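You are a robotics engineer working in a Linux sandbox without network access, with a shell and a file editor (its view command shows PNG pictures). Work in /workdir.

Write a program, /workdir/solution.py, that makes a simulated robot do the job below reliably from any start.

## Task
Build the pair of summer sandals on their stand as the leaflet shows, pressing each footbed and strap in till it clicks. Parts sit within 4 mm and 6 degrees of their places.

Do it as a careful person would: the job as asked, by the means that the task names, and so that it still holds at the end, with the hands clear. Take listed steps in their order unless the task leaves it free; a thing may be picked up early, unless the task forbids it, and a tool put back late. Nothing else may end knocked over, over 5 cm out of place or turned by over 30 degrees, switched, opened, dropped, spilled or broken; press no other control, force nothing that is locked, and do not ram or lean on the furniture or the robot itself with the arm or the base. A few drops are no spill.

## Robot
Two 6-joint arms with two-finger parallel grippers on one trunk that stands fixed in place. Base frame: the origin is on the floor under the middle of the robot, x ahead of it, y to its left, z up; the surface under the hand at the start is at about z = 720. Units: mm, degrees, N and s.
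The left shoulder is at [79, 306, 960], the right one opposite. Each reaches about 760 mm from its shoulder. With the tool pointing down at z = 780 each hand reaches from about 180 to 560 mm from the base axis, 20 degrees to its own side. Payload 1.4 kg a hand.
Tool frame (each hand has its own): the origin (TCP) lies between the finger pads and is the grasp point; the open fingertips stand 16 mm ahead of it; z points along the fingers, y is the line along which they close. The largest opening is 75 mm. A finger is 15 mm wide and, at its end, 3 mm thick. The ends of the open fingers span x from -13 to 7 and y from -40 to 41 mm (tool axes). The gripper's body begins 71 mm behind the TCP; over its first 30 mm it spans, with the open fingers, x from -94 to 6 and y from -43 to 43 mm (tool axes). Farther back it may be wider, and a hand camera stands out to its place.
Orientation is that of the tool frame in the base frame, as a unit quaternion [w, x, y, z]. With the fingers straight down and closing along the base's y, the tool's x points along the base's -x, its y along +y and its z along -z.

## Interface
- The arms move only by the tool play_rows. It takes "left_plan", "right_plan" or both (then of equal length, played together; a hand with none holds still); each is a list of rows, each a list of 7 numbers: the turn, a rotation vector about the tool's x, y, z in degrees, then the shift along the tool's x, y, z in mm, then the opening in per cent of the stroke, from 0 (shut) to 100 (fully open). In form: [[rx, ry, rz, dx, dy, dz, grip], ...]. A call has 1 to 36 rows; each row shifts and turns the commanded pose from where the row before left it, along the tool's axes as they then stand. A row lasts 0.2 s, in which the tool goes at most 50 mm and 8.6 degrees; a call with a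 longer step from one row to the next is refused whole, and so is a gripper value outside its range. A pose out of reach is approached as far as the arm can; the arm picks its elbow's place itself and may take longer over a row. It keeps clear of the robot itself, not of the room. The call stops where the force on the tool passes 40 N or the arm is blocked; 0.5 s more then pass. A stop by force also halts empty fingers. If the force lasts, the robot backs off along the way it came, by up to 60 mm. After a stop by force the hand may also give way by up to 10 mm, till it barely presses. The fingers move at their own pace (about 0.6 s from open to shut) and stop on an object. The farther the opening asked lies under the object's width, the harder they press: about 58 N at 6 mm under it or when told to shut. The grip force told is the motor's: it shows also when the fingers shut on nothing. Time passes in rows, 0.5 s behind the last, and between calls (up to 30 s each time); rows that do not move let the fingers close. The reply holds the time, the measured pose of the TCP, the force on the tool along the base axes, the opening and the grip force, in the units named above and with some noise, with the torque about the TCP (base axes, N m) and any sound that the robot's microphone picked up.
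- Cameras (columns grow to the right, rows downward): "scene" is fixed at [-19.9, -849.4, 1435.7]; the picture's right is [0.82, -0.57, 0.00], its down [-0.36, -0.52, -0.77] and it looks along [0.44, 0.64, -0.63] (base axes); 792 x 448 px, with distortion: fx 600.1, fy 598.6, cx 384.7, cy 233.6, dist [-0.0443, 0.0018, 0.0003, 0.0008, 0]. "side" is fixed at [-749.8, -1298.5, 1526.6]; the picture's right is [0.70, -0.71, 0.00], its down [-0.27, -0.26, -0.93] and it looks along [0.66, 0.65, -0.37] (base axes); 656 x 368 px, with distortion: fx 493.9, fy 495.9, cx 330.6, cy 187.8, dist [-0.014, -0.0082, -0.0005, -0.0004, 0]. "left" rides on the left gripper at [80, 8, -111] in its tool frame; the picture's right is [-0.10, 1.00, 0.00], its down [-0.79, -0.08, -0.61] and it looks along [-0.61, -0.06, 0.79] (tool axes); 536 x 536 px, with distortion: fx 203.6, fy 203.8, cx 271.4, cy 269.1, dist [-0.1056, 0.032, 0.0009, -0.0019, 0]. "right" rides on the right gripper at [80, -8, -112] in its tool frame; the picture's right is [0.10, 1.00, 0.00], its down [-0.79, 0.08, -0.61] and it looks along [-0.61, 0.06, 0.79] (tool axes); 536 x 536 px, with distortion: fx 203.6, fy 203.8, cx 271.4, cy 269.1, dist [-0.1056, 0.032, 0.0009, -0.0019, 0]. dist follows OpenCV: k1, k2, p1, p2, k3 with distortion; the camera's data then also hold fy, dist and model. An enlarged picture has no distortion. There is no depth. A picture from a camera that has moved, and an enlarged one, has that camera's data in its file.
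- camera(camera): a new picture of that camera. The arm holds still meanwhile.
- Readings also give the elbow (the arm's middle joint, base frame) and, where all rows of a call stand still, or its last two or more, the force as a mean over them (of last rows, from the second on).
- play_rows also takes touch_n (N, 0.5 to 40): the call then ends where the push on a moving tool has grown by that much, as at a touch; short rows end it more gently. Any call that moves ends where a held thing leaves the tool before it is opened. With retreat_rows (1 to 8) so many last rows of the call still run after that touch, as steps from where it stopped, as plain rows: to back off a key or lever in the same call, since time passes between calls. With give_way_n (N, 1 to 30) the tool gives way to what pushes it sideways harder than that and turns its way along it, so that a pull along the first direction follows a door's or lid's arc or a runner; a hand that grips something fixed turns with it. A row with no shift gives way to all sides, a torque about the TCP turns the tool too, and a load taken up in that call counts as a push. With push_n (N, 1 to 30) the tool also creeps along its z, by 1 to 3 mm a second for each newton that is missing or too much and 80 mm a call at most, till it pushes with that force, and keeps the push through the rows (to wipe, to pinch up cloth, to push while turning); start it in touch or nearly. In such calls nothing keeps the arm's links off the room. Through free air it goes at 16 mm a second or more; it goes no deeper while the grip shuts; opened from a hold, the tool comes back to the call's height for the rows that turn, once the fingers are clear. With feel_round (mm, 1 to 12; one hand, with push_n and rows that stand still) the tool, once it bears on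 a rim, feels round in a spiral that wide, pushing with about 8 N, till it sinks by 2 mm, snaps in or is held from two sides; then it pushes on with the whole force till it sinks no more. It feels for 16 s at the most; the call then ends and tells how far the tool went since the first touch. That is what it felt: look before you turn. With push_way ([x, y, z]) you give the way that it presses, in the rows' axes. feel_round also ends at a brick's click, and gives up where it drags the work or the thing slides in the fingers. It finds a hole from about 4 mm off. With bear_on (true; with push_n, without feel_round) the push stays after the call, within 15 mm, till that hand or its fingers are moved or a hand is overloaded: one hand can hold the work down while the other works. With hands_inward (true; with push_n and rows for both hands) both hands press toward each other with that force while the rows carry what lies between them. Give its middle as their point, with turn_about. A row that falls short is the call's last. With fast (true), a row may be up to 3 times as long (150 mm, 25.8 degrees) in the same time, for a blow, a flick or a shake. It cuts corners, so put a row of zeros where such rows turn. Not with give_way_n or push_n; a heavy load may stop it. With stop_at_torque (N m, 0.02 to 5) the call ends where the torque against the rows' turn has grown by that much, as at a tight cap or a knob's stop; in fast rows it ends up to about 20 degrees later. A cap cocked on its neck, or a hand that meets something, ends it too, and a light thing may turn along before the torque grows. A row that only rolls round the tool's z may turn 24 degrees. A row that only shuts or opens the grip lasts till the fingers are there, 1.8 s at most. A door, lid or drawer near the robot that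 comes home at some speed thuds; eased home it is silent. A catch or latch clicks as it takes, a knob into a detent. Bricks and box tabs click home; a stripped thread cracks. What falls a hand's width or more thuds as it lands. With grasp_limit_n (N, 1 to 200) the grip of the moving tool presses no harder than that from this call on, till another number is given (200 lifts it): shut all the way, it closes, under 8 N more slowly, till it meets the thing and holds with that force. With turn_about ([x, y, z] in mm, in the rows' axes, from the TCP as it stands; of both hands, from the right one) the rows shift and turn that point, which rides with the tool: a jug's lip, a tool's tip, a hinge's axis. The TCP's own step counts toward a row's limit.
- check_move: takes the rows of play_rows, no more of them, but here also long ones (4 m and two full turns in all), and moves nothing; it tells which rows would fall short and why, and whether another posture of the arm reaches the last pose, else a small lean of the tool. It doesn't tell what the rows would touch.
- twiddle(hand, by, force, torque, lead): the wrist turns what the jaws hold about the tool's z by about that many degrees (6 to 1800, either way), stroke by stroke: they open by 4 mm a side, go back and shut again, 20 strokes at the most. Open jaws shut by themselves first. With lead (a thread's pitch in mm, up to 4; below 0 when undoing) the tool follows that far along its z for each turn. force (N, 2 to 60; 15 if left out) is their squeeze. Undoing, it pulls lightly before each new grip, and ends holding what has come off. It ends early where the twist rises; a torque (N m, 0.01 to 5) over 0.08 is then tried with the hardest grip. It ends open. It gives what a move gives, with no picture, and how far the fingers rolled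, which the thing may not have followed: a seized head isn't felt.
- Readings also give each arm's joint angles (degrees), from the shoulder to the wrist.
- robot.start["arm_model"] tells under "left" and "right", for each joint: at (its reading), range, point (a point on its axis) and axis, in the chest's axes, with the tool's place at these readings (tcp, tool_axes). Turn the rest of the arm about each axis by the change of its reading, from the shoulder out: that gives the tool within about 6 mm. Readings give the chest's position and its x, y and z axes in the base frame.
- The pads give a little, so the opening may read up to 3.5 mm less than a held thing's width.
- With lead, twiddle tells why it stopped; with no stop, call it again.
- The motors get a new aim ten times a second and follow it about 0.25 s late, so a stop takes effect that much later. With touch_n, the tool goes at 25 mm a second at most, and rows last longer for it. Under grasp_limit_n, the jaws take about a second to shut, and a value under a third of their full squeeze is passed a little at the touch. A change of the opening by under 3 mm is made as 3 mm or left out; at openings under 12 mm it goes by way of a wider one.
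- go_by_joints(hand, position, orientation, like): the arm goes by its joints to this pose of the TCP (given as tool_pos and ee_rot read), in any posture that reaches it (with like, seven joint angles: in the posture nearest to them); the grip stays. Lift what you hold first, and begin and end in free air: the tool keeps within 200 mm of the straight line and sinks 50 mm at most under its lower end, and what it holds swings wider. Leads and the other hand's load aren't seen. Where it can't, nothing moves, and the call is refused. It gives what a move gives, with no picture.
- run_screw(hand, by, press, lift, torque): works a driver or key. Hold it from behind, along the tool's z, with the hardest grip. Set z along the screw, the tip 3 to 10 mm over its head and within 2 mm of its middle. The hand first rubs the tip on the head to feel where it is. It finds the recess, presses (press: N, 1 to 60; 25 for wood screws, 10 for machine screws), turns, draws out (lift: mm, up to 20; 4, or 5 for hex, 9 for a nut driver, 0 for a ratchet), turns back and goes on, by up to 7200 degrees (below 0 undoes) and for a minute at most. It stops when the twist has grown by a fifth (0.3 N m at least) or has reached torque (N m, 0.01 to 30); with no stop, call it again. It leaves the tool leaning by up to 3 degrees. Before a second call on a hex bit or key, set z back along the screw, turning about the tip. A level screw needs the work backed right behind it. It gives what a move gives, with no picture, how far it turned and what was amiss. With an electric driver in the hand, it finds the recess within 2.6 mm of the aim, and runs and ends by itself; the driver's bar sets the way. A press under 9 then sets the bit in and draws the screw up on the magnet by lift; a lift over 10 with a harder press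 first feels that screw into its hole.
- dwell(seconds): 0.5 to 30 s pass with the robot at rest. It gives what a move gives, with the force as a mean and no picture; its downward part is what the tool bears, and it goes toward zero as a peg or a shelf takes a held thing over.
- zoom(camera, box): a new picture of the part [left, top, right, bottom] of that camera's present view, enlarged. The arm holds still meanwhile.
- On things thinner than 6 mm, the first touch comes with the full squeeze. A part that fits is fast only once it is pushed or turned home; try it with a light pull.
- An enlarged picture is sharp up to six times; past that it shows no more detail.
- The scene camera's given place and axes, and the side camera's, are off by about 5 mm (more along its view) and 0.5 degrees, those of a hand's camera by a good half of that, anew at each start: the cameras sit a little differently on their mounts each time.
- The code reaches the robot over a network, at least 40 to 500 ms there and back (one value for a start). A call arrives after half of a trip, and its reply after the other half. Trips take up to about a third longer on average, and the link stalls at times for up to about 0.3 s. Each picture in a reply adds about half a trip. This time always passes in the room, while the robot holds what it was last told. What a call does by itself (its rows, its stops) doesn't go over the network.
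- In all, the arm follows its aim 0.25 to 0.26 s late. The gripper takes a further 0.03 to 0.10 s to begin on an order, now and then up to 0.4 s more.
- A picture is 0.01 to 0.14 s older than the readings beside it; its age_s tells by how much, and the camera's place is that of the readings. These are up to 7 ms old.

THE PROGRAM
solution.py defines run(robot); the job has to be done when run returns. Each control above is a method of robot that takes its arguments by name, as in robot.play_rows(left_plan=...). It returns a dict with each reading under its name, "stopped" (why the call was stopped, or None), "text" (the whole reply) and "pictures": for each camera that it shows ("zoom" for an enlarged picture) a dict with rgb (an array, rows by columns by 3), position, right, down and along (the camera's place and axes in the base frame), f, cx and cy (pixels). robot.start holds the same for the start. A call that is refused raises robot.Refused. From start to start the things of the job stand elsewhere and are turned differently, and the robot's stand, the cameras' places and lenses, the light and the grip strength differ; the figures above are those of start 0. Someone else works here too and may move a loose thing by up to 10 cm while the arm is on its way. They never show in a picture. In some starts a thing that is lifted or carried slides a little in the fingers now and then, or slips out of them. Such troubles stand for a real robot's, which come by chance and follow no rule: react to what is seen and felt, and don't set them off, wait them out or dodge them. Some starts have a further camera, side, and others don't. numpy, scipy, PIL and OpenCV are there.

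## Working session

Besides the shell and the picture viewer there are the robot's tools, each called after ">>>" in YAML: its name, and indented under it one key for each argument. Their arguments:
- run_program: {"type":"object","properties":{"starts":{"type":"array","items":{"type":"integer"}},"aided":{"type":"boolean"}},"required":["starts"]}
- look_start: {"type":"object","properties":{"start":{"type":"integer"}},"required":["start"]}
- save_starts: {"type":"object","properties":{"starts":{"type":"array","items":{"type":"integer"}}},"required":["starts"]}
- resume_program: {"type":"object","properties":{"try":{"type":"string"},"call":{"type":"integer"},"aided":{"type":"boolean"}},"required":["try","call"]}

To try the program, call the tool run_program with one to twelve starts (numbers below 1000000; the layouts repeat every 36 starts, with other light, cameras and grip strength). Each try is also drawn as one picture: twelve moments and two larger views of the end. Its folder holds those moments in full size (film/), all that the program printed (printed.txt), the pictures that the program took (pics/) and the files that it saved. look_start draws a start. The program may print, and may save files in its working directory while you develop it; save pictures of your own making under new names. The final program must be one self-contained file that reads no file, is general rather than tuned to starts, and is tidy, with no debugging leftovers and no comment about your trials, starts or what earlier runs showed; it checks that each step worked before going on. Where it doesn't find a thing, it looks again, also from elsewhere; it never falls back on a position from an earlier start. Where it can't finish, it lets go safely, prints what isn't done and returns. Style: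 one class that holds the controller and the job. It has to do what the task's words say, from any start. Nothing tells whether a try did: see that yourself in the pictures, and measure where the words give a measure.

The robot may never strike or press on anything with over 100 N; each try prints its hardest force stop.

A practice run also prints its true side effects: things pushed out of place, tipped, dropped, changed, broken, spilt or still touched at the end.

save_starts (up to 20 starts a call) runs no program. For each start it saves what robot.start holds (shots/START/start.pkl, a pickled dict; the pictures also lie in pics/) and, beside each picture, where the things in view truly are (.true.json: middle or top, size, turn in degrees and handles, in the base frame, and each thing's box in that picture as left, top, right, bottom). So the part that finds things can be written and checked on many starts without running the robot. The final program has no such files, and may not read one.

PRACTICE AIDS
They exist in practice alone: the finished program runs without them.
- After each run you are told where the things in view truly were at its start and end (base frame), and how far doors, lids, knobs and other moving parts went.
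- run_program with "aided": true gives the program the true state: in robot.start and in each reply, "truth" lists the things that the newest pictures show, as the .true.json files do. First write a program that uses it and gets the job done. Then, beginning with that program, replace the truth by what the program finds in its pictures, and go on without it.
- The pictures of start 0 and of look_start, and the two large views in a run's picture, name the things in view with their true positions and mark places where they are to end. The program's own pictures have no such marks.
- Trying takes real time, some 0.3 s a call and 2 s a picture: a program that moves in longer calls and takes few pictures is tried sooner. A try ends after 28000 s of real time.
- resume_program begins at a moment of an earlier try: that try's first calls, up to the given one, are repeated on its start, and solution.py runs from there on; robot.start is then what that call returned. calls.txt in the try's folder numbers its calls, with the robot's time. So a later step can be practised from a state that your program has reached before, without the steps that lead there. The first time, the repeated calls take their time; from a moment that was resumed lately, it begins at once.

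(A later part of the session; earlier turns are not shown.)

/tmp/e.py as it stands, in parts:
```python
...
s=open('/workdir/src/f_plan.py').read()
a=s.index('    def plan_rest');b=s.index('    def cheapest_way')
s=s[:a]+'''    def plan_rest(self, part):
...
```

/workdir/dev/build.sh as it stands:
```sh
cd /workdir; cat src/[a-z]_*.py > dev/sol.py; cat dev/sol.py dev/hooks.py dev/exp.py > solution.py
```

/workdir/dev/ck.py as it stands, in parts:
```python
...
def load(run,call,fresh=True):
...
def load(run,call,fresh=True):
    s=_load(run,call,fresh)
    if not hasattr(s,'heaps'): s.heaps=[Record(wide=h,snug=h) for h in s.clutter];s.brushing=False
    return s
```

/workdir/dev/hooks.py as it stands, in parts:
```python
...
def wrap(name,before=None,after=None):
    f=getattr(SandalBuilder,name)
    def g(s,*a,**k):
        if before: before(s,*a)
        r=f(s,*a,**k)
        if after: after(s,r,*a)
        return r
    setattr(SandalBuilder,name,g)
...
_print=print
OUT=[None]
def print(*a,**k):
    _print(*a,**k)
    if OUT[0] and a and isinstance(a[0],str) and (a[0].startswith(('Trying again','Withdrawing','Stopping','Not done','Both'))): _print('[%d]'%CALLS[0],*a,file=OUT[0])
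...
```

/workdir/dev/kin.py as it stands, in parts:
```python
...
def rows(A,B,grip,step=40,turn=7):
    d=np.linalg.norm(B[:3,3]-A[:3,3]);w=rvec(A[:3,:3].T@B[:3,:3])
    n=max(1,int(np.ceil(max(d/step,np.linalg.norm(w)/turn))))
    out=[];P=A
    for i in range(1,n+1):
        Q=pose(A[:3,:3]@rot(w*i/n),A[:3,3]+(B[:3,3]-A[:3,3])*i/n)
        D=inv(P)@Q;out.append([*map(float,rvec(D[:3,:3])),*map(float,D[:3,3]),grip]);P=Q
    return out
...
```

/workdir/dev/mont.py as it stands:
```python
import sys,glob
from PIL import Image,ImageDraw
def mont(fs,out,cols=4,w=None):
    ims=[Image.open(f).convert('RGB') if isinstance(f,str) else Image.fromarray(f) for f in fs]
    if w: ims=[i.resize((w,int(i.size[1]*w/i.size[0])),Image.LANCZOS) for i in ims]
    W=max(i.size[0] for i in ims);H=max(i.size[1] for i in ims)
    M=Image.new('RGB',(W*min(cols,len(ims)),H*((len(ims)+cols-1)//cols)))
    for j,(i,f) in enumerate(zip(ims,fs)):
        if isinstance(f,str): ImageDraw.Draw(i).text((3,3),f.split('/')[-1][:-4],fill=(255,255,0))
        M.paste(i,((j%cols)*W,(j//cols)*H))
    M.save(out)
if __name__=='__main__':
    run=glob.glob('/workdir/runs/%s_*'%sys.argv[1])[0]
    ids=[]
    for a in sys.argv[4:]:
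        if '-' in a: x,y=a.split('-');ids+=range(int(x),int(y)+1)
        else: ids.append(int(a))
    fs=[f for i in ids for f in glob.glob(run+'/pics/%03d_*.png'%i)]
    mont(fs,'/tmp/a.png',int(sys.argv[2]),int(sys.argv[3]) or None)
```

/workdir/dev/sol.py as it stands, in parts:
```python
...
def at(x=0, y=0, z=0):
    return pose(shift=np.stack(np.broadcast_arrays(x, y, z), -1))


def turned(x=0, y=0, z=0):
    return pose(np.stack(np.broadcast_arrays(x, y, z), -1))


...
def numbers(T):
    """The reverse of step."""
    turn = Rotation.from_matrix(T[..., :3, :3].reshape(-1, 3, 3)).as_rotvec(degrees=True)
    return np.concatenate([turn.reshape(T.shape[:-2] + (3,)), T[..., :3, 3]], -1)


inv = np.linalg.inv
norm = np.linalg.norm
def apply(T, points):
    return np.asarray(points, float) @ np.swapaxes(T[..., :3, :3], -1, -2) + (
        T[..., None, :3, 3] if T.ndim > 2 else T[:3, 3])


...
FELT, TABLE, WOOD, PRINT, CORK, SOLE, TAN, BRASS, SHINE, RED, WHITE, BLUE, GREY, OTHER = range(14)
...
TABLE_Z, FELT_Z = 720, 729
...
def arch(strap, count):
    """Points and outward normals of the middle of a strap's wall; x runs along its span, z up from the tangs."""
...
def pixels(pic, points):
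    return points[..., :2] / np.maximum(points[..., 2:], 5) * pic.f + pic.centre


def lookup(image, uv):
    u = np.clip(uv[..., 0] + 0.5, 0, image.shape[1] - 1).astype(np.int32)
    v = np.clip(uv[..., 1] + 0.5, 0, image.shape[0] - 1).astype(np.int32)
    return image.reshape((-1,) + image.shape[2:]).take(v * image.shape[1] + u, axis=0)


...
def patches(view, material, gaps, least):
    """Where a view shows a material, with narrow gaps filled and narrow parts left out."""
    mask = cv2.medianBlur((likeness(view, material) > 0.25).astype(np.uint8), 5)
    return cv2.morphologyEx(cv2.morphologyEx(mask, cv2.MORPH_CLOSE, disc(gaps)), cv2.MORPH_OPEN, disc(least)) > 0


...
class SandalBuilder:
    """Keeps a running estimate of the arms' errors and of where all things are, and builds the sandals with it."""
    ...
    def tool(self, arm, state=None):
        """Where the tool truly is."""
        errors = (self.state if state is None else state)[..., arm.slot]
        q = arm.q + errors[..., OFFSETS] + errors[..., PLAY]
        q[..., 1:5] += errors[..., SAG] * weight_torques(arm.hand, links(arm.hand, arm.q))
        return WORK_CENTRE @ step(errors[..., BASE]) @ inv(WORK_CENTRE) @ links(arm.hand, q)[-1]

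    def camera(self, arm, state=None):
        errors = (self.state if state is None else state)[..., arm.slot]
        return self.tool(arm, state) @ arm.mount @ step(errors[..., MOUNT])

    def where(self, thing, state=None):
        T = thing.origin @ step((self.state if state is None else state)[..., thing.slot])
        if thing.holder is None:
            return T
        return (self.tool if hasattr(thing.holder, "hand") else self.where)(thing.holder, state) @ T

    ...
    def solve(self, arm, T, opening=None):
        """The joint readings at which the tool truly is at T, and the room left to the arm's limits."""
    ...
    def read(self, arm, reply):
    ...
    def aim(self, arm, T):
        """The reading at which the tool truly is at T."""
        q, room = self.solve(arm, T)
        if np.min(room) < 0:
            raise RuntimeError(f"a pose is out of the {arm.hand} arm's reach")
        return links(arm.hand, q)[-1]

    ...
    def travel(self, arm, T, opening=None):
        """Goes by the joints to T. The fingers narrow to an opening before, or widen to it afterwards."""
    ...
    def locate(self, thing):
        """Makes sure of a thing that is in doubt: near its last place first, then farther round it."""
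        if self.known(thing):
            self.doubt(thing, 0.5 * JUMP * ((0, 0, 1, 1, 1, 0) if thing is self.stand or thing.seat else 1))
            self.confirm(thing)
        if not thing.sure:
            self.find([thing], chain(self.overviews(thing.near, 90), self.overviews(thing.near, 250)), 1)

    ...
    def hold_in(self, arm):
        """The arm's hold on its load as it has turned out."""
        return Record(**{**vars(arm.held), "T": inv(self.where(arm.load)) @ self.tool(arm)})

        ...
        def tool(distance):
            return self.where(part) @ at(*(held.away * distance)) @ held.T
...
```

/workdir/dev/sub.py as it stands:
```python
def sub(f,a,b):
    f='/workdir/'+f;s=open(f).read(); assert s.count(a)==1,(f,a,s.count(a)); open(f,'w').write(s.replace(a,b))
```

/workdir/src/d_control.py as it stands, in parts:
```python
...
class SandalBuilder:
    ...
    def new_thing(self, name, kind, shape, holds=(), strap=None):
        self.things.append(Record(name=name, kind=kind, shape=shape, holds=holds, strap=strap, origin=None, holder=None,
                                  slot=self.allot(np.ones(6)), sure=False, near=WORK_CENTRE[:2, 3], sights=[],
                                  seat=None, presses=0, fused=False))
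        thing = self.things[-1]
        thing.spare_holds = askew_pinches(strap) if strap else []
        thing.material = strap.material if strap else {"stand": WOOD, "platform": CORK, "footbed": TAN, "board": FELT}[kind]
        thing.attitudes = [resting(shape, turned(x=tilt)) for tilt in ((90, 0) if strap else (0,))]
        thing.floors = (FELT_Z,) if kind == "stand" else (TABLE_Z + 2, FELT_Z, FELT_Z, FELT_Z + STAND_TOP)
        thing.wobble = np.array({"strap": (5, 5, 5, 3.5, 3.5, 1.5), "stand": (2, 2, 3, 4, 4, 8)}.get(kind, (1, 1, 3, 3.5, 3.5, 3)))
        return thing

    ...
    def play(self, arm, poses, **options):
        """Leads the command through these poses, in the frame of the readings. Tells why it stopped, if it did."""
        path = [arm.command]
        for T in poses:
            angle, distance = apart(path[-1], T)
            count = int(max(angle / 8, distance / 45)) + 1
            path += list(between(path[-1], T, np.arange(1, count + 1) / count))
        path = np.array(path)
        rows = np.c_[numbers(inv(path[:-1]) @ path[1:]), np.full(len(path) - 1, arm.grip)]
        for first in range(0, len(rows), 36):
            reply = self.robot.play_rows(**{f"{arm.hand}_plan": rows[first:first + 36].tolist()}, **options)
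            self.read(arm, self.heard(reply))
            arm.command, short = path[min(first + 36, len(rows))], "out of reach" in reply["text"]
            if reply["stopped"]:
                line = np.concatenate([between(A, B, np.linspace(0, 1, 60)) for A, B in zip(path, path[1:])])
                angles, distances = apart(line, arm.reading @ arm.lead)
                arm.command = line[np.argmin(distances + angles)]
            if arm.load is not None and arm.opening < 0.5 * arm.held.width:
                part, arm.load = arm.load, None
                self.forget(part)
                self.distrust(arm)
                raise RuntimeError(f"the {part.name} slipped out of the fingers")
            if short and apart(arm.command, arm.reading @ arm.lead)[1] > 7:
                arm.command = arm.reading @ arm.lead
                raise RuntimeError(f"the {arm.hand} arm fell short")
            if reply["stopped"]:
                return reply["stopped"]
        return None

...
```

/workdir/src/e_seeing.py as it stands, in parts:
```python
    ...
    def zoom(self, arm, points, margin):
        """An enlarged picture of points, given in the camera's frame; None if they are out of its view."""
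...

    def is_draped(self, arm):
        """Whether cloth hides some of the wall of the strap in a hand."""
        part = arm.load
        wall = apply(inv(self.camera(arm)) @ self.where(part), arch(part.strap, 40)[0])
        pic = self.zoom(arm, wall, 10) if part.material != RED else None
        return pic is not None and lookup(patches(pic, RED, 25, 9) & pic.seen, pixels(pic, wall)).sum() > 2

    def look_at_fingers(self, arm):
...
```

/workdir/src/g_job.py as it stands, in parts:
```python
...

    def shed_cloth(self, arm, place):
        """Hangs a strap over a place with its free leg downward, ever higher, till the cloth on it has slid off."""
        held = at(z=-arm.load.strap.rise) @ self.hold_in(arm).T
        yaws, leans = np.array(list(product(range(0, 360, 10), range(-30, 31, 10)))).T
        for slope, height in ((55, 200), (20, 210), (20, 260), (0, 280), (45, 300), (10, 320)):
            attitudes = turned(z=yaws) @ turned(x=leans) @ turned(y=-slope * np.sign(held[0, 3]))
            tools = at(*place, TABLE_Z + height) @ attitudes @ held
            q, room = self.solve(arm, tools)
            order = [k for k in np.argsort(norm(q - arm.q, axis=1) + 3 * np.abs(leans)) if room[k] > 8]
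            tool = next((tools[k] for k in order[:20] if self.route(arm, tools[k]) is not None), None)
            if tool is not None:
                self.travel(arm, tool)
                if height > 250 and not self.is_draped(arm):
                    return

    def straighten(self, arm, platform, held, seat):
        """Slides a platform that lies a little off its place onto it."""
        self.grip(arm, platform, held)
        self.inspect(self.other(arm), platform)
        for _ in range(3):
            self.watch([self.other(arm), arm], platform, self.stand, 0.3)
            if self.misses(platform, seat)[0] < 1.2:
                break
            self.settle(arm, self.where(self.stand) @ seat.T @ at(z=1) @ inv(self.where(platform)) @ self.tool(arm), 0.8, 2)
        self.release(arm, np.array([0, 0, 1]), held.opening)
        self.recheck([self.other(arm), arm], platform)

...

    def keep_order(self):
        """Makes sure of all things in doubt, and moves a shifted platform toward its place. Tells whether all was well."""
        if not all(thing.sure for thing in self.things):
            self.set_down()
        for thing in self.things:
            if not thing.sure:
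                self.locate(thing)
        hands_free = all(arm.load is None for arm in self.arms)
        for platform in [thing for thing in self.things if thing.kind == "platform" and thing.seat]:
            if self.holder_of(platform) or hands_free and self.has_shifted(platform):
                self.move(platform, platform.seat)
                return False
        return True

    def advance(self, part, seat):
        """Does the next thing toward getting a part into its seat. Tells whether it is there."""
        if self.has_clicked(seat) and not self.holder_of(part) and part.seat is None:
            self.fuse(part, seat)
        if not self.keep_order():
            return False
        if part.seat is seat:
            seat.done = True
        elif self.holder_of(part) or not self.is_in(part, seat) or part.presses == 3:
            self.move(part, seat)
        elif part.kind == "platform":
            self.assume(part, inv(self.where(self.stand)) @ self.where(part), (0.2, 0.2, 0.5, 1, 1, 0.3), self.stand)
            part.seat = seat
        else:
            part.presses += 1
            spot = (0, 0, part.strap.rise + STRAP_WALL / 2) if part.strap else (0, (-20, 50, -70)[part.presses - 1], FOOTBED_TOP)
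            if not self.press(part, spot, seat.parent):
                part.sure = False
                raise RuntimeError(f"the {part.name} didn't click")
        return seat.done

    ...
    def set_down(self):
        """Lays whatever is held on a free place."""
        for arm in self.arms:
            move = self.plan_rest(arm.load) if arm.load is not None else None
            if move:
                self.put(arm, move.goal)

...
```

```bash
cd /workdir/dev; python3 - <<'E'
import glob,pickle,numpy as np
from mont import mont
d='/workdir/runs/034_start34'
fs=sorted(glob.glob(d+'/pics/*_zoom.png'),key=lambda f:int(f.split('/')[-1][:-9]))
print([f.split('/')[-1] for f in fs[:9]],sorted(glob.glob(d+'/film/*'))[:4])
mont(fs[3:7]+sorted(glob.glob(d+'/film/*'))[:4],'/tmp/a.png',4,330)
np.set_printoptions(precision=0,suppress=True,linewidth=200)
for r in pickle.load(open(d+'/rows.pkl','rb')):
    if 801<r['call']<808: print(r['call'],len(r['rows']),r['tool_pos'],r['joint angles'],r['ft_force'])
E
```

```text
['847_zoom.png', '851_zoom.png', '858_zoom.png', '859_zoom.png', '863_zoom.png', '866_zoom.png', '883_zoom.png', '886_zoom.png', '895_zoom.png'] ['/workdir/runs/034_start34/film/00_1502s.png', '/workdir/runs/034_start34/film/01_1582s.png', '/workdir/runs/034_start34/film/02_1582s.png', '/workdir/runs/034_start34/film/03_1669s.png']
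802 34 [344.3, 399.5, 936.8] [8.5, -16.6, 0.0, 165.1, -22.2, 159.5, 96.5] [-2.2, 2.3, -0.8]
803 15 [340.7, 400.1, 917.1] [12.1, 0.6, 0.0, 166.3, -52.1, 169.2, 55.0] [-0.2, 0.2, -0.9]
804 12 [342.0, 398.4, 960.9] [12.2, -15.2, 0.0, 161.1, -30.1, 168.6, 55.1] [-0.4, -1.2, -0.6]
806 36 [476.2, 208.1, 789.4] [13.9, 39.2, 0.0, 95.9, 36.7, 108.1, 75.2] [-4.0, 1.7, 0.2]
807 4 [475.4, 202.7, 785.5] [14.1, 40.6, 0.0, 94.1, 38.4, 106.7, 75.7] [-0.3, 1.3, -0.3]
```

View /tmp/a.png

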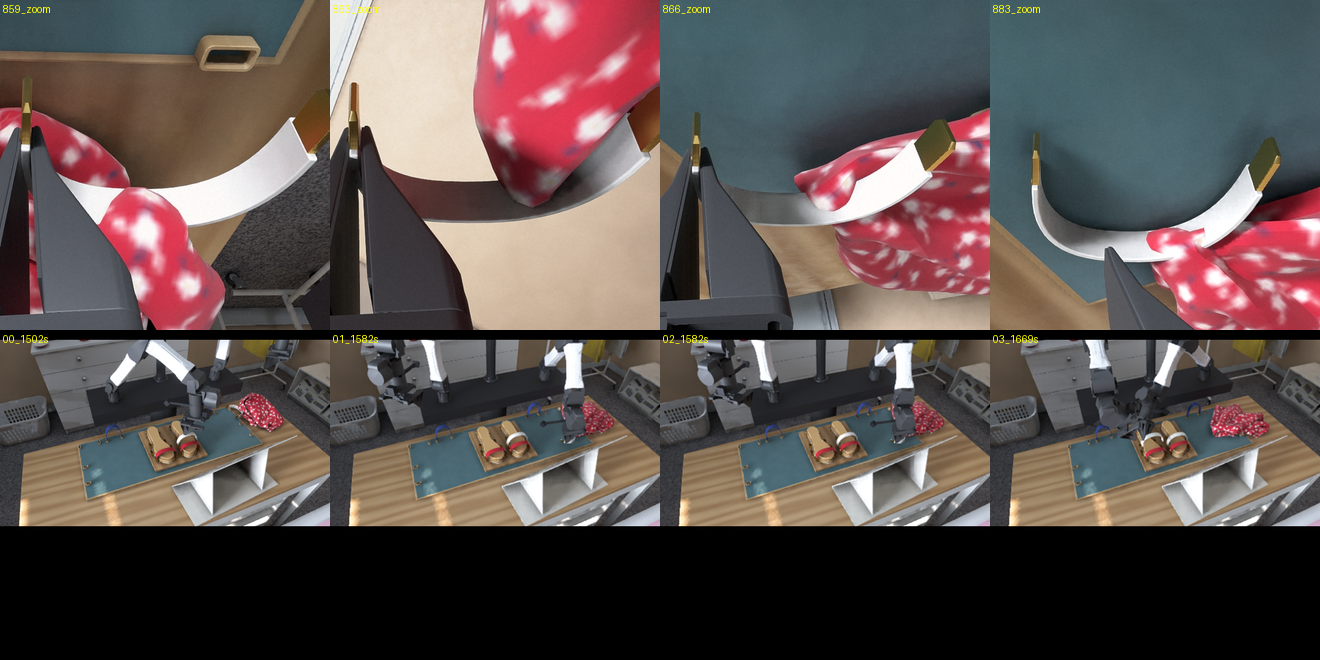

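```bash
cd /workdir; python3 - <<'E'
import sys
sys.path.insert(0,'/workdir/dev')
from sub import sub
sub('src/e_seeing.py','''    def is_draped(self, arm):
        """Whether cloth hides some of the wall of the strap in a hand."""
        part = arm.load
        wall = apply(inv(self.camera(arm)) @ self.where(part), arch(part.strap, 40)[0])
        pic = self.zoom(arm, wall, 10) if part.material != RED else None
        return pic is not None and lookup(patches(pic, RED, 25, 9) & pic.seen, pixels(pic, wall)).sum() > 2
''','''    def is_draped(self, arm, offsets=(0,)):
        """Whether cloth shows on the strap in a hand, along lines that lie so far beside its wall's middle."""
        part, line = arm.load, arch(arm.load.strap, 40)[0]
        wall = apply(inv(self.camera(arm)) @ self.where(part), np.concatenate([line + (0, y, 0) for y in offsets]))
        pic = self.zoom(arm, wall, 10) if part.material != RED else None
        return pic is not None and lookup(patches(pic, RED, 25, 9) & pic.seen, pixels(pic, wall)).sum() > 2
''')
sub('src/g_job.py','((55, 200), (20, 210), (20, 260), (0, 280), (45, 300), (10, 320))','((55, 200), (15, 220), (65, 240), (10, 255), (80, 265), (0, 280), (65, 290), (0, 310))')
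sub('src/g_job.py','if height > 250 and not self.is_draped(arm):','if slope < 20 and not self.is_draped(arm, (-18, -9, 0, 9, 18)):')
sub('src/g_job.py','Hangs a strap over a place with its free leg downward, ever higher, till the cloth on it has slid off.','Rocks a strap over a place with its free leg downward, ever higher, till the cloth on it has slid off.')
E
cat > dev/exp.py <<'E'
RESUME='/workdir/runs/026_start34/cp/789.pkl'
def tell(s,r,arm,*a): _print('DRAPED',r,s.where(arm.load)[:3,3],arm.q.round(),[np.round(t['centre']).tolist() for t in TRUTH[0] if 'shorts' in t['name']],file=OUT[0])
wrap('is_draped',None,tell)
def experiment(s,robot):
    s.advance(*s.task);s.robot.zoom(camera='scene',box=[520,60,740,260]);s.advance(*s.task)
E
sh dev/build.sh
```

```text
(no output)
```

>>> resume_program:
  try: "026_start34"
  call: 789
  aided: true

```text
start 34: the program ran to its end; ended at 1626 s after 45 calls; force stops 0; side effects: floral shorts was pushed out of place; picture: runs/035_start34/film.png
truly, at the start (base frame, mm): sandal stand middle [360.0, -100.0, 740.0], turned -90.0 degrees; left cork platform middle [390.0, 110.0, 741.0], turned -90.0 degrees; right cork platform middle [390.0, -311.0, 741.0], turned -90.0 degrees; left footbed middle [390.0, -437.0, 735.0], turned -90.0 degrees; red toe strap middle [339.0, -599.0, 730.0], turned -60.0 degrees; white middle strap middle [255.0, 350.0, 738.0], turned -180.0 degrees; blue instep strap middle [220.0, -355.0, 773.0], turned -90.0 degrees; right footbed middle [386.0, 241.0, 735.0], turned 89.0 degrees; red toe strap middle [400.0, 318.0, 755.0], turned 0.0 degrees; white middle strap middle [475.0, -586.0, 730.0], turned 15.0 degrees; blue instep strap middle [220.0, 155.0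, 773.0], turned -90.0 degrees; floral shorts middle [309.0, 468.0, 753.0], its own corners (two of the hem, then the upper outer ends) [[299.0, 423.0, 721.0], [428.0, 432.0, 721.0], [428.0, 536.0, 726.0], [279.0, 562.0, 722.0]], the middle of its top edge [385.0, 489.0, 721.0], 18% lying open; teal felt board middle [355.0, -100.0, 728.0], turned -90.0 degrees
truly, at the end (base frame, mm): sandal stand middle [360.0, -100.0, 740.0], turned -90.0 degrees; left cork platform middle [361.0, -38.0, 755.0], turned -90.0 degrees; right cork platform middle [359.0, -164.0, 755.0], turned -91.0 degrees; left footbed middle [361.0, -39.0, 769.0], turned -90.0 degrees; red toe strap middle [440.0, -161.0, 775.0], turned 90.0 degrees; white middle strap middle [445.0, 238.0, 740.0], turned 141.0 degrees; blue instep strap middle [220.0, -355.0, 773.0], turned -90.0 degrees; right footbed middle [359.0, -163.0, 769.0], turned -90.0 degrees; red toe strap middle [441.0, -43.0, 775.0], turned -91.0 degrees; white middle strap middle [400.0, -37.0, 783.0], turned 89.0 degrees; blue instep strap middle [220.0, 155.0, 773.0], turned -90.0 degrees; leaflet middle [657.0, 27.0, 853.0], turned -85.0 degrees; floral shorts middle [326.0, 406.0, 743.0], its own corners (two of the hem, then the upper outer ends) [[337.0, 385.0, 721.0], [428.0, 457.0, 722.0], [356.0, 545.0, 723.0], [154.0, 409.0, 728.0]], the middle of its top edge [297.0, 476.0, 721.0], 28% lying open; teal felt board middle [355.0, -100.0, 728.0], turned -90.0 degrees
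DRAPED True [246.8 333.1 777.4] [-13.  12. 140.  27. 101.  86.] [[309.0, 470.0, 755.0]]
DRAPED True [295.5 411.3 896.9] [ 11. -13. 156.  -4. 161.  73.] [[310.0, 476.0, 779.0]]
DRAPED True [302.2 411.3 932.2] [ 10.  -8. 139.  28. 164.  92.] [[305.0, 464.0, 792.0]]
DRAPED True [296.4 413.  957.5] [ 11. -13. 140.  25. 164.  75.] [[293.0, 458.0, 808.0]]
DRAPED True [289.6 423.8 982.9] [ 13. -26. 163. -36. 165.  24.] [[275.0, 463.0, 826.0]]
```

```bash
cd /workdir; cat > dev/exp.py <<'E'
RESUME='/workdir/runs/026_start34/cp/789.pkl'
def tell(s,r,arm,*a): _print('DRAPED',r,s.where(arm.load)[:3,3].round(),arm.q.round(),[np.round(t['centre']).tolist() for t in TRUTH[0] if 'shorts' in t['name']],file=OUT[0])
wrap('is_draped',None,tell)
def flick(s,arm,heights):
    path=[arm.command]+[s.aim(arm,at(z=h)@s.tool(arm)) for h in heights];path=np.array(path)
    rows=np.c_[numbers(inv(path[:-1])@path[1:]),np.zeros(len(heights))]
    t=TIME[0];r=s.robot.play_rows(left_plan=rows.tolist(),fast=True);s.read(arm,r);arm.command=path[-1];_print(r['t']-t,r['stopped'],file=OUT[0])
    s.is_draped(arm,(-18,-9,0,9,18))
def shed(s,arm,place):
    s.travel(arm,at(*(np.r_[place,TABLE_Z+170]-apply(s.where(arm.load),(0,0,50))))@s.tool(arm))
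    for k in range(2): flick(s,arm,(-30,-60,-60,80,80,40,0))
    held = at(z=-arm.load.strap.rise) @ s.hold_in(arm).T
    yaws, leans = np.array(list(product(range(0, 360, 10), (35,)))).T
    tools = at(*place, TABLE_Z + 220) @ turned(z=yaws) @ turned(x=leans) @ turned(y=-20 * np.sign(held[0, 3])) @ held
    q, room = s.solve(arm, tools);s.travel(arm,tools[np.argmin(norm(q-arm.q,axis=1)+1e4*(room<12))])
    s.is_draped(arm,(-18,-9,0,9,18))
    for k in range(3): flick(s,arm,(-25,-50,-50,90,90,45,0))
SandalBuilder.shed_cloth=shed
def experiment(s,robot):
    s.advance(*s.task);s.robot.zoom(camera='scene',box=[520,60,740,260])
E
sh dev/build.sh
```

```text
(no output)
```

>>> resume_program:
  try: "026_start34"
  call: 789
  aided: true

```text
start 34: the program ran to its end; ended at 1564 s after 26 calls; force stops 0; side effects: sa left white is still touched; picture: runs/036_start34/film.png
truly, at the start (base frame, mm): sandal stand middle [360.0, -100.0, 740.0], turned -90.0 degrees; left cork platform middle [390.0, 110.0, 741.0], turned -90.0 degrees; right cork platform middle [390.0, -311.0, 741.0], turned -90.0 degrees; left footbed middle [390.0, -437.0, 735.0], turned -90.0 degrees; red toe strap middle [339.0, -599.0, 730.0], turned -60.0 degrees; white middle strap middle [255.0, 350.0, 738.0], turned -180.0 degrees; blue instep strap middle [220.0, -355.0, 773.0], turned -90.0 degrees; right footbed middle [386.0, 241.0, 735.0], turned 89.0 degrees; red toe strap middle [400.0, 318.0, 755.0], turned 0.0 degrees; white middle strap middle [475.0, -586.0, 730.0], turned 15.0 degrees; blue instep strap middle [220.0, 155.0, 773.0], turned -90.0 degrees; floral shorts middle [309.0, 468.0, 753.0], its own corners (two of the hem, then the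 upper outer ends) [[299.0, 423.0, 721.0], [428.0, 432.0, 721.0], [428.0, 536.0, 726.0], [279.0, 562.0, 722.0]], the middle of its top edge [385.0, 489.0, 721.0], 18% lying open; teal felt board middle [355.0, -100.0, 728.0], turned -90.0 degrees
truly, at the end (base frame, mm): sandal stand middle [360.0, -100.0, 740.0], turned -90.0 degrees; left cork platform middle [361.0, -38.0, 755.0], turned -90.0 degrees; right cork platform middle [359.0, -164.0, 755.0], turned -91.0 degrees; left footbed middle [361.0, -39.0, 769.0], turned -90.0 degrees; red toe strap middle [440.0, -161.0, 775.0], turned 90.0 degrees; white middle strap middle [304.0, 407.0, 881.0], turned 172.0 degrees; blue instep strap middle [220.0, -355.0, 773.0], turned -90.0 degrees; right footbed middle [359.0, -163.0, 769.0], turned -90.0 degrees; red toe strap middle [442.0, -43.0, 775.0], turned -91.0 degrees; white middle strap middle [400.0, -37.0, 783.0], turned 89.0 degrees; blue instep strap middle [220.0, 155.0, 773.0], turned -90.0 degrees; floral shorts middle [312.0, 455.0, 755.0], its own corners (two of the hem, then the upper outer ends) [[418.0, 359.0, 729.0], [444.0, 445.0, 721.0], [423.0, 546.0, 726.0], [229.0, 506.0, 725.0]], the middle of its top edge [378.0, 489.0, 721.0], 20% lying open
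DRAPED True [249. 334. 778.] [-13.  12. 139.  27. 101.  86.] [[309.0, 470.0, 755.0]]
2.2000000000000455 None
DRAPED True [295. 390. 899.] [-22.   9. 111.  57. 101.  77.] [[313.0, 458.0, 760.0]]
2.5 None
DRAPED True [295. 390. 904.] [-22.   8. 110.  58. 101.  77.] [[312.0, 457.0, 758.0]]
DRAPED True [303. 404. 891.] [  8.  -1. 138.  32. 158. 104.] [[315.0, 458.0, 769.0]]
2.5 None
DRAPED True [302. 400. 882.] [  9.  -0. 139.  30. 157. 105.] [[312.0, 457.0, 761.0]]
2.6000000000001364 None
DRAPED True [301. 395. 875.] [  9.   0. 140.  31. 156. 107.] [[311.0, 456.0, 758.0]]
2.599999999999909 None
DRAPED True [301. 394. 872.] [  9.   0. 140.  29. 156. 106.] [[312.0, 455.0, 755.0]]
```

```bash
cd /workdir/dev; python3 - <<'E'
import glob
from mont import mont
def fs(r): return sorted(glob.glob('/workdir/runs/%s_start34/pics/*_zoom.png'%r),key=lambda f:int(f.split('/')[-1][:-9]))
a=fs('036');b=fs('035')
mont([a[5],a[6],a[-2],a[-1],b[4],b[6],b[7],b[8]],'/tmp/a.png',4,300)
E
```

```text
(no output)
```

View /tmp/a.png

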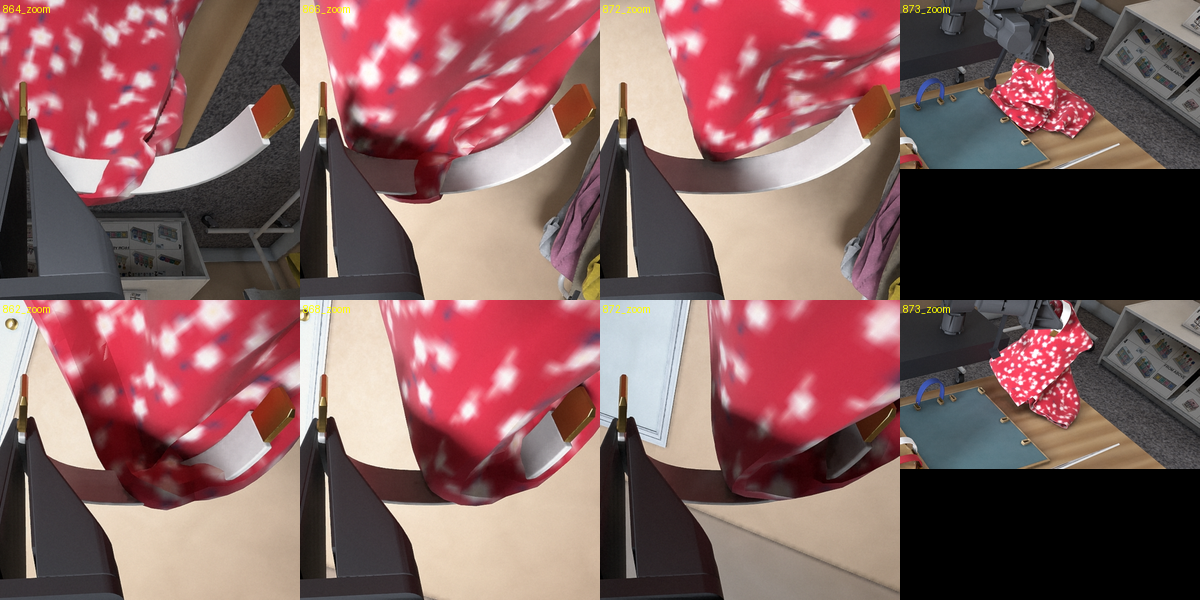

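```bash
cd /workdir; python3 - <<'E'
import sys
sys.path.insert(0,'/workdir/dev')
from sub import sub
s=open('src/g_job.py').read()
a=s.index("    def shed_cloth(");b=s.index("    def straighten(")
s=s[:a]+'''    def shed_cloth(self, arm, place):
        """Shakes a strap over a place, with its far edge and its free leg downward, till the cloth on it drops off."""
        held = at(z=-arm.load.strap.rise) @ self.hold_in(arm).T
        attitude = turned(x=-35 * np.sign(held[1, 2])) @ turned(y=-15 * np.sign(held[0, 3]))
        tools = at(*place, TABLE_Z + 235) @ turned(z=np.arange(0, 360, 10)) @ attitude @ held
        q, room = self.solve(arm, tools)
        T = tools[np.argmin(norm(q - arm.q, axis=1) + 100 * np.maximum(12 - room, 0))]
        self.travel(arm, T)
        for rise in range(0, 70, 5):
            if not self.is_draped(arm, (-18, -9, 0, 9, 18)):
                return
            self.play(arm, self.aim(arm, at(z=rise + np.array([-30, -60, -60, 70, 70, 35, 0])) @ T), fast=True)

'''+s[b:]
open('src/g_job.py','w').write(s)
sub('src/d_control.py','count = int(max(angle / 8, distance / 45)) + 1','count = int(max(angle / 8, distance / 45) / (3 if options.get("fast") else 1)) + 1')
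E
cat > dev/exp.py <<'E'
RESUME='/workdir/runs/026_start34/cp/789.pkl'
def tell(s,r,arm,*a): _print('DRAPED',r,s.where(arm.load)[2,3].round(),[np.round(t['centre']).tolist() for t in TRUTH[0] if 'shorts' in t['name']],file=OUT[0])
wrap('is_draped',None,tell)
def experiment(s,robot):
    s.advance(*s.task);s.robot.zoom(camera='scene',box=[520,60,740,260]);s.advance(*s.task)
E
sh dev/build.sh
```

```text
(no output)
```

>>> resume_program:
  try: "026_start34"
  call: 789
  aided: true

```text
start 34: the program ran to its end; ended at 1591 s after 41 calls; force stops 0; side effects: none; picture: runs/037_start34/film.png
truly, at the start (base frame, mm): sandal stand middle [360.0, -100.0, 740.0], turned -90.0 degrees; left cork platform middle [390.0, 110.0, 741.0], turned -90.0 degrees; right cork platform middle [390.0, -311.0, 741.0], turned -90.0 degrees; left footbed middle [390.0, -437.0, 735.0], turned -90.0 degrees; red toe strap middle [339.0, -599.0, 730.0], turned -60.0 degrees; white middle strap middle [255.0, 350.0, 738.0], turned -180.0 degrees; blue instep strap middle [220.0, -355.0, 773.0], turned -90.0 degrees; right footbed middle [386.0, 241.0, 735.0], turned 89.0 degrees; red toe strap middle [400.0, 318.0, 755.0], turned 0.0 degrees; white middle strap middle [475.0, -586.0, 730.0], turned 15.0 degrees; blue instep strap middle [220.0, 155.0, 773.0], turned -90.0 degrees; floral shorts middle [309.0, 468.0, 753.0], its own corners (two of the hem, then the upper outer ends) [[299.0, 423.0, 721.0], [428.0, 432.0, 721.0], [428.0, 536.0, 726.0], [279.0, 562.0, 722.0]], the middle of its top edge [385.0, 489.0, 721.0], 18% lying open; teal felt board middle [355.0, -100.0, 728.0], turned -90.0 degrees
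truly, at the end (base frame, mm): sandal stand middle [360.0, -100.0, 740.0], turned -90.0 degrees; left cork platform middle [361.0, -38.0, 755.0], turned -90.0 degrees; right cork platform middle [359.0, -164.0, 755.0], turned -91.0 degrees; left footbed middle [361.0, -39.0, 769.0], turned -90.0 degrees; red toe strap middle [440.0, -161.0, 775.0], turned 90.0 degrees; white middle strap middle [441.0, 234.0, 739.0], turned 142.0 degrees; blue instep strap middle [220.0, -355.0, 773.0], turned -90.0 degrees; right footbed middle [359.0, -163.0, 769.0], turned -90.0 degrees; red toe strap middle [441.0, -43.0, 775.0], turned -91.0 degrees; white middle strap middle [400.0, -37.0, 783.0], turned 89.0 degrees; blue instep strap middle [220.0, 155.0, 773.0], turned -90.0 degrees; leaflet middle [657.0, 27.0, 853.0], turned -85.0 degrees; floral shorts middle [299.0, 458.0, 752.0], its own corners (two of the hem, then the upper outer ends) [[398.0, 363.0, 722.0], [434.0, 460.0, 721.0], [356.0, 574.0, 726.0], [209.0, 461.0, 722.0]], the middle of its top edge [334.0, 483.0, 721.0], 19% lying open; teal felt board middle [355.0, -100.0, 728.0], turned -90.0 degrees
DRAPED True 777.0 [[309.0, 470.0, 755.0]]
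DRAPED True 908.0 [[326.0, 469.0, 797.0]]
DRAPED True 914.0 [[304.0, 456.0, 787.0]]
DRAPED True 920.0 [[304.0, 460.0, 787.0]]
DRAPED True 925.0 [[311.0, 456.0, 780.0]]
DRAPED False 928.0 [[299.0, 458.0, 752.0]]
```

```bash
cd /workdir; python3 - <<'E'
import sys
sys.path.insert(0,'/workdir/dev')
from sub import sub
sub('src/g_job.py','''    def keep_order(self):
        """Makes sure of all things in doubt, and moves a shifted platform toward its place. Tells whether all was well."""
        if not all(thing.sure for thing in self.things):
            self.set_down()
        for thing in self.things:
            if not thing.sure:
                self.locate(thing)
''','''    def keep_order(self, wanted=None):
        """Makes sure of things in doubt, and moves a shifted platform toward its place. Tells whether all was well.

        A loose part that can't be found may lie under another, so the search for it is put off till it is wanted.
        """
        things = [thing for thing in self.things if thing is wanted or not thing.put_off]
        if not all(thing.sure for thing in things):
            self.set_down()
        for thing in [thing for thing in things if not thing.sure]:
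            thing.put_off = False
            try:
                self.locate(thing)
            except LookupError:
                if thing is wanted or thing is self.stand or thing.seat:
                    raise
                thing.put_off = True
''')
sub('src/g_job.py','''        if not self.keep_order():
            return False''','''        if not self.keep_order(part):
            return False''')
sub('src/d_control.py','seat=None, presses=0, fused=False))','seat=None, presses=0, fused=False, put_off=False))')
E
grep -n '.\{121,\}' src/*.py
```

```text
src/b_shapes.py:112:    shapes = [block(0, 0, [(-9, 440, 165), (-0.1, 440, 165)], WOOD, 25), block(0, 0, [(-1, 435, 160), (0, 435, 160)], FELT, 25)]
src/b_shapes.py:190:                holds += [hold(T, width, 21, (0, 0, 1), cost + 10 + abs(skew) / 2, at(*point) @ turned(z=skew) @ at(*-point))
src/b_shapes.py:199:    return tip_at(wall @ turned(y=-swing), point + (0, depth, 0) + wall[:3, 0] * 6 * np.tan(np.radians(18 - swing)), (0, 1, 0))
src/b_shapes.py:208:            holds.append(hold(T @ turned(y=180 - lean) @ at(5, 0, -4), STRAP_WIDTH, 14, T[:3, 2], (lean / 30) ** 2 + 20 * (k != 6)))
src/c_vision.py:52:    (depth_a, stuff_a, normal_a), (depth_b, stuff_b, normal_b) = (cast(scene, unit(points + s * aside)) for s in (1, -1))
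src/c_vision.py:203:        parts = cv2.GaussianBlur(np.dstack([doubled.real, doubled.imag, np.abs(doubled)]).astype(np.float32), (0, 0), blur)
src/c_vision.py:215:        free &= (norm(marks - marks[chosen[-1]], axis=1) > gap) | (poses[order, :2, 1] @ poses[order[chosen[-1]], :2, 1] < -0.5)
src/c_vision.py:230:        agreement = (lookup(edge_field(view, blur), pixels(view, points)) * (normals[..., 0] - 1j * normals[..., 1]) ** 2).real
src/d_control.py:38:        for outside in ([x - 159, abs(y) - 426, abs(z - 825.5) - 28.5], [np.hypot(x - 60, abs(y) - 300) - 57, z - 1025]):
src/d_control.py:48:    return np.stack([sum((np.cross(centres[k] - frames[j][..., :3, 3], (0, 0, -0.00981 * LINK_MASSES[k][0])) * axis).sum(-1)
src/d_control.py:68:            seats = [(platform, self.stand, at(mirror * SANDAL_OFFSET, 0, STAND_TOP)), (footbed, platform, at(z=RECESS_FLOOR))]
src/d_control.py:69:            seats += [(self.new_thing(f"{colour} strap", "strap", strap_shape(strap), strap_holds(strap), strap), platform,
src/d_control.py:76:        arm = Record(hand=hand, lens=lens, slot=self.allot(ARM_SPREAD), q=None, grip=100.0, load=None, held=None, bumps=0)
src/d_control.py:89:        thing.material = strap.material if strap else {"stand": WOOD, "platform": CORK, "footbed": TAN, "board": FELT}[kind]
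src/d_control.py:92:        thing.wobble = np.array({"strap": (5, 5, 5, 3.5, 3.5, 1.5), "stand": (2, 2, 3, 4, 4, 8)}.get(kind, (1, 1, 3, 3.5, 3.5, 3)))
src/d_control.py:198:                    + [block(x, y, [(z - r, r, r), (z + r, r, r)], GREY) for (x, y, z), r in zip(centres, 0.85 * radii)])
src/e_seeing.py:13:        uv = cv2.projectPoints(points, np.zeros(3), np.zeros(3), lens_matrix(lens), np.array(lens["dist"], float))[0][:, 0]
src/e_seeing.py:21:        """Finds a thing's pose in a picture from where the arm stands. Takes in a good fit and tells its quality, else 0."""
src/e_seeing.py:67:        tools[:, :3, 3] = target - sight * self.rng.uniform(*distances, (count, 1)) - tools[:, :3, :3] @ arm.mount[:3, 3]
src/e_seeing.py:75:            if all(self.room_for(arm, tools[k], STROKE, shape, enough=gap) >= gap for shape, gap in ((scene, 35), (other, 65))):
src/e_seeing.py:129:            thing.sure = all(best) and np.mean(best) > PROVEN_FIT[thing.kind] and (not is_part or self.can_lie_so(thing))
src/e_seeing.py:185:            turns = Rotation.random(10, self.rng).as_rotvec(degrees=True) if thing.strap else self.rng.normal(0, 8, (3, 3))
src/e_seeing.py:186:            attitudes, floors = attitudes + [resting(thing.shape, T) for T in pose(turns)], floors + (FELT_Z + 38, FELT_Z + 46)
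src/e_seeing.py:193:            T, shown = view.camera @ result.Z, lookup(view.seen, pixels(view, apply(result.Z, thing.shape.points))).mean()
src/e_seeing.py:202:            self.assume(thing, at(*place) @ turned(z=np.degrees(np.arctan2(*best[1::-1, 0]))), (0.1, 0.1, 5, 25, 25, 0.2))
src/f_plan.py:12:                       rise=SOCKET_TOP - SOCKET_FLOOR + 4 - height, height=height, cost=height / 4 + abs(tilt) / 3, seat=seat)
src/f_plan.py:13:                for height, lean in ((2, 0), (6, 0), (9, 0), (9, 4), (10, 8)) for tilt in {lean, -lean} for yaw in (0, 180)]
src/f_plan.py:27:        """Poses in which a part would lie flat and free, or topple from a tilt. A sole needs a floor under its middle."""
src/f_plan.py:31:            attitude = resting(part.shape, turned(x=90 + tilt) @ turned(z=180 * ((inv(self.where(part)) @ top)[1, 3] < 0)))
src/f_plan.py:101:        costs = np.min([self.reach_costs(arm, part, T[None], holds)[0] for arm in self.arms], 0) + [held.cost for held in holds]
src/f_plan.py:104:            free = (held for held in holds if any(self.can_take(arm, part, T, held, scene, margin) for arm in self.arms))
src/g_job.py:64:            self.settle(arm, self.where(self.stand) @ seat.T @ at(z=1) @ inv(self.where(platform)) @ self.tool(arm), 0.8, 2)
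src/g_job.py:149:        T, marks = inv(self.where(seat.parent) @ seat.T) @ self.where(part), np.array([(0, -110, 0), (-40, 70, 0), (40, 70, 0)])
src/g_job.py:151:            T, marks = T @ turned(z=180 * (T[0, 0] < 0)), np.array([(end * part.strap.half, 0, -TANG) for end in (1, -1)])
src/g_job.py:256:            spot = (0, 0, part.strap.rise + STRAP_WALL / 2) if part.strap else (0, (-20, 50, -70)[part.presses - 1], FOOTBED_TOP)
```

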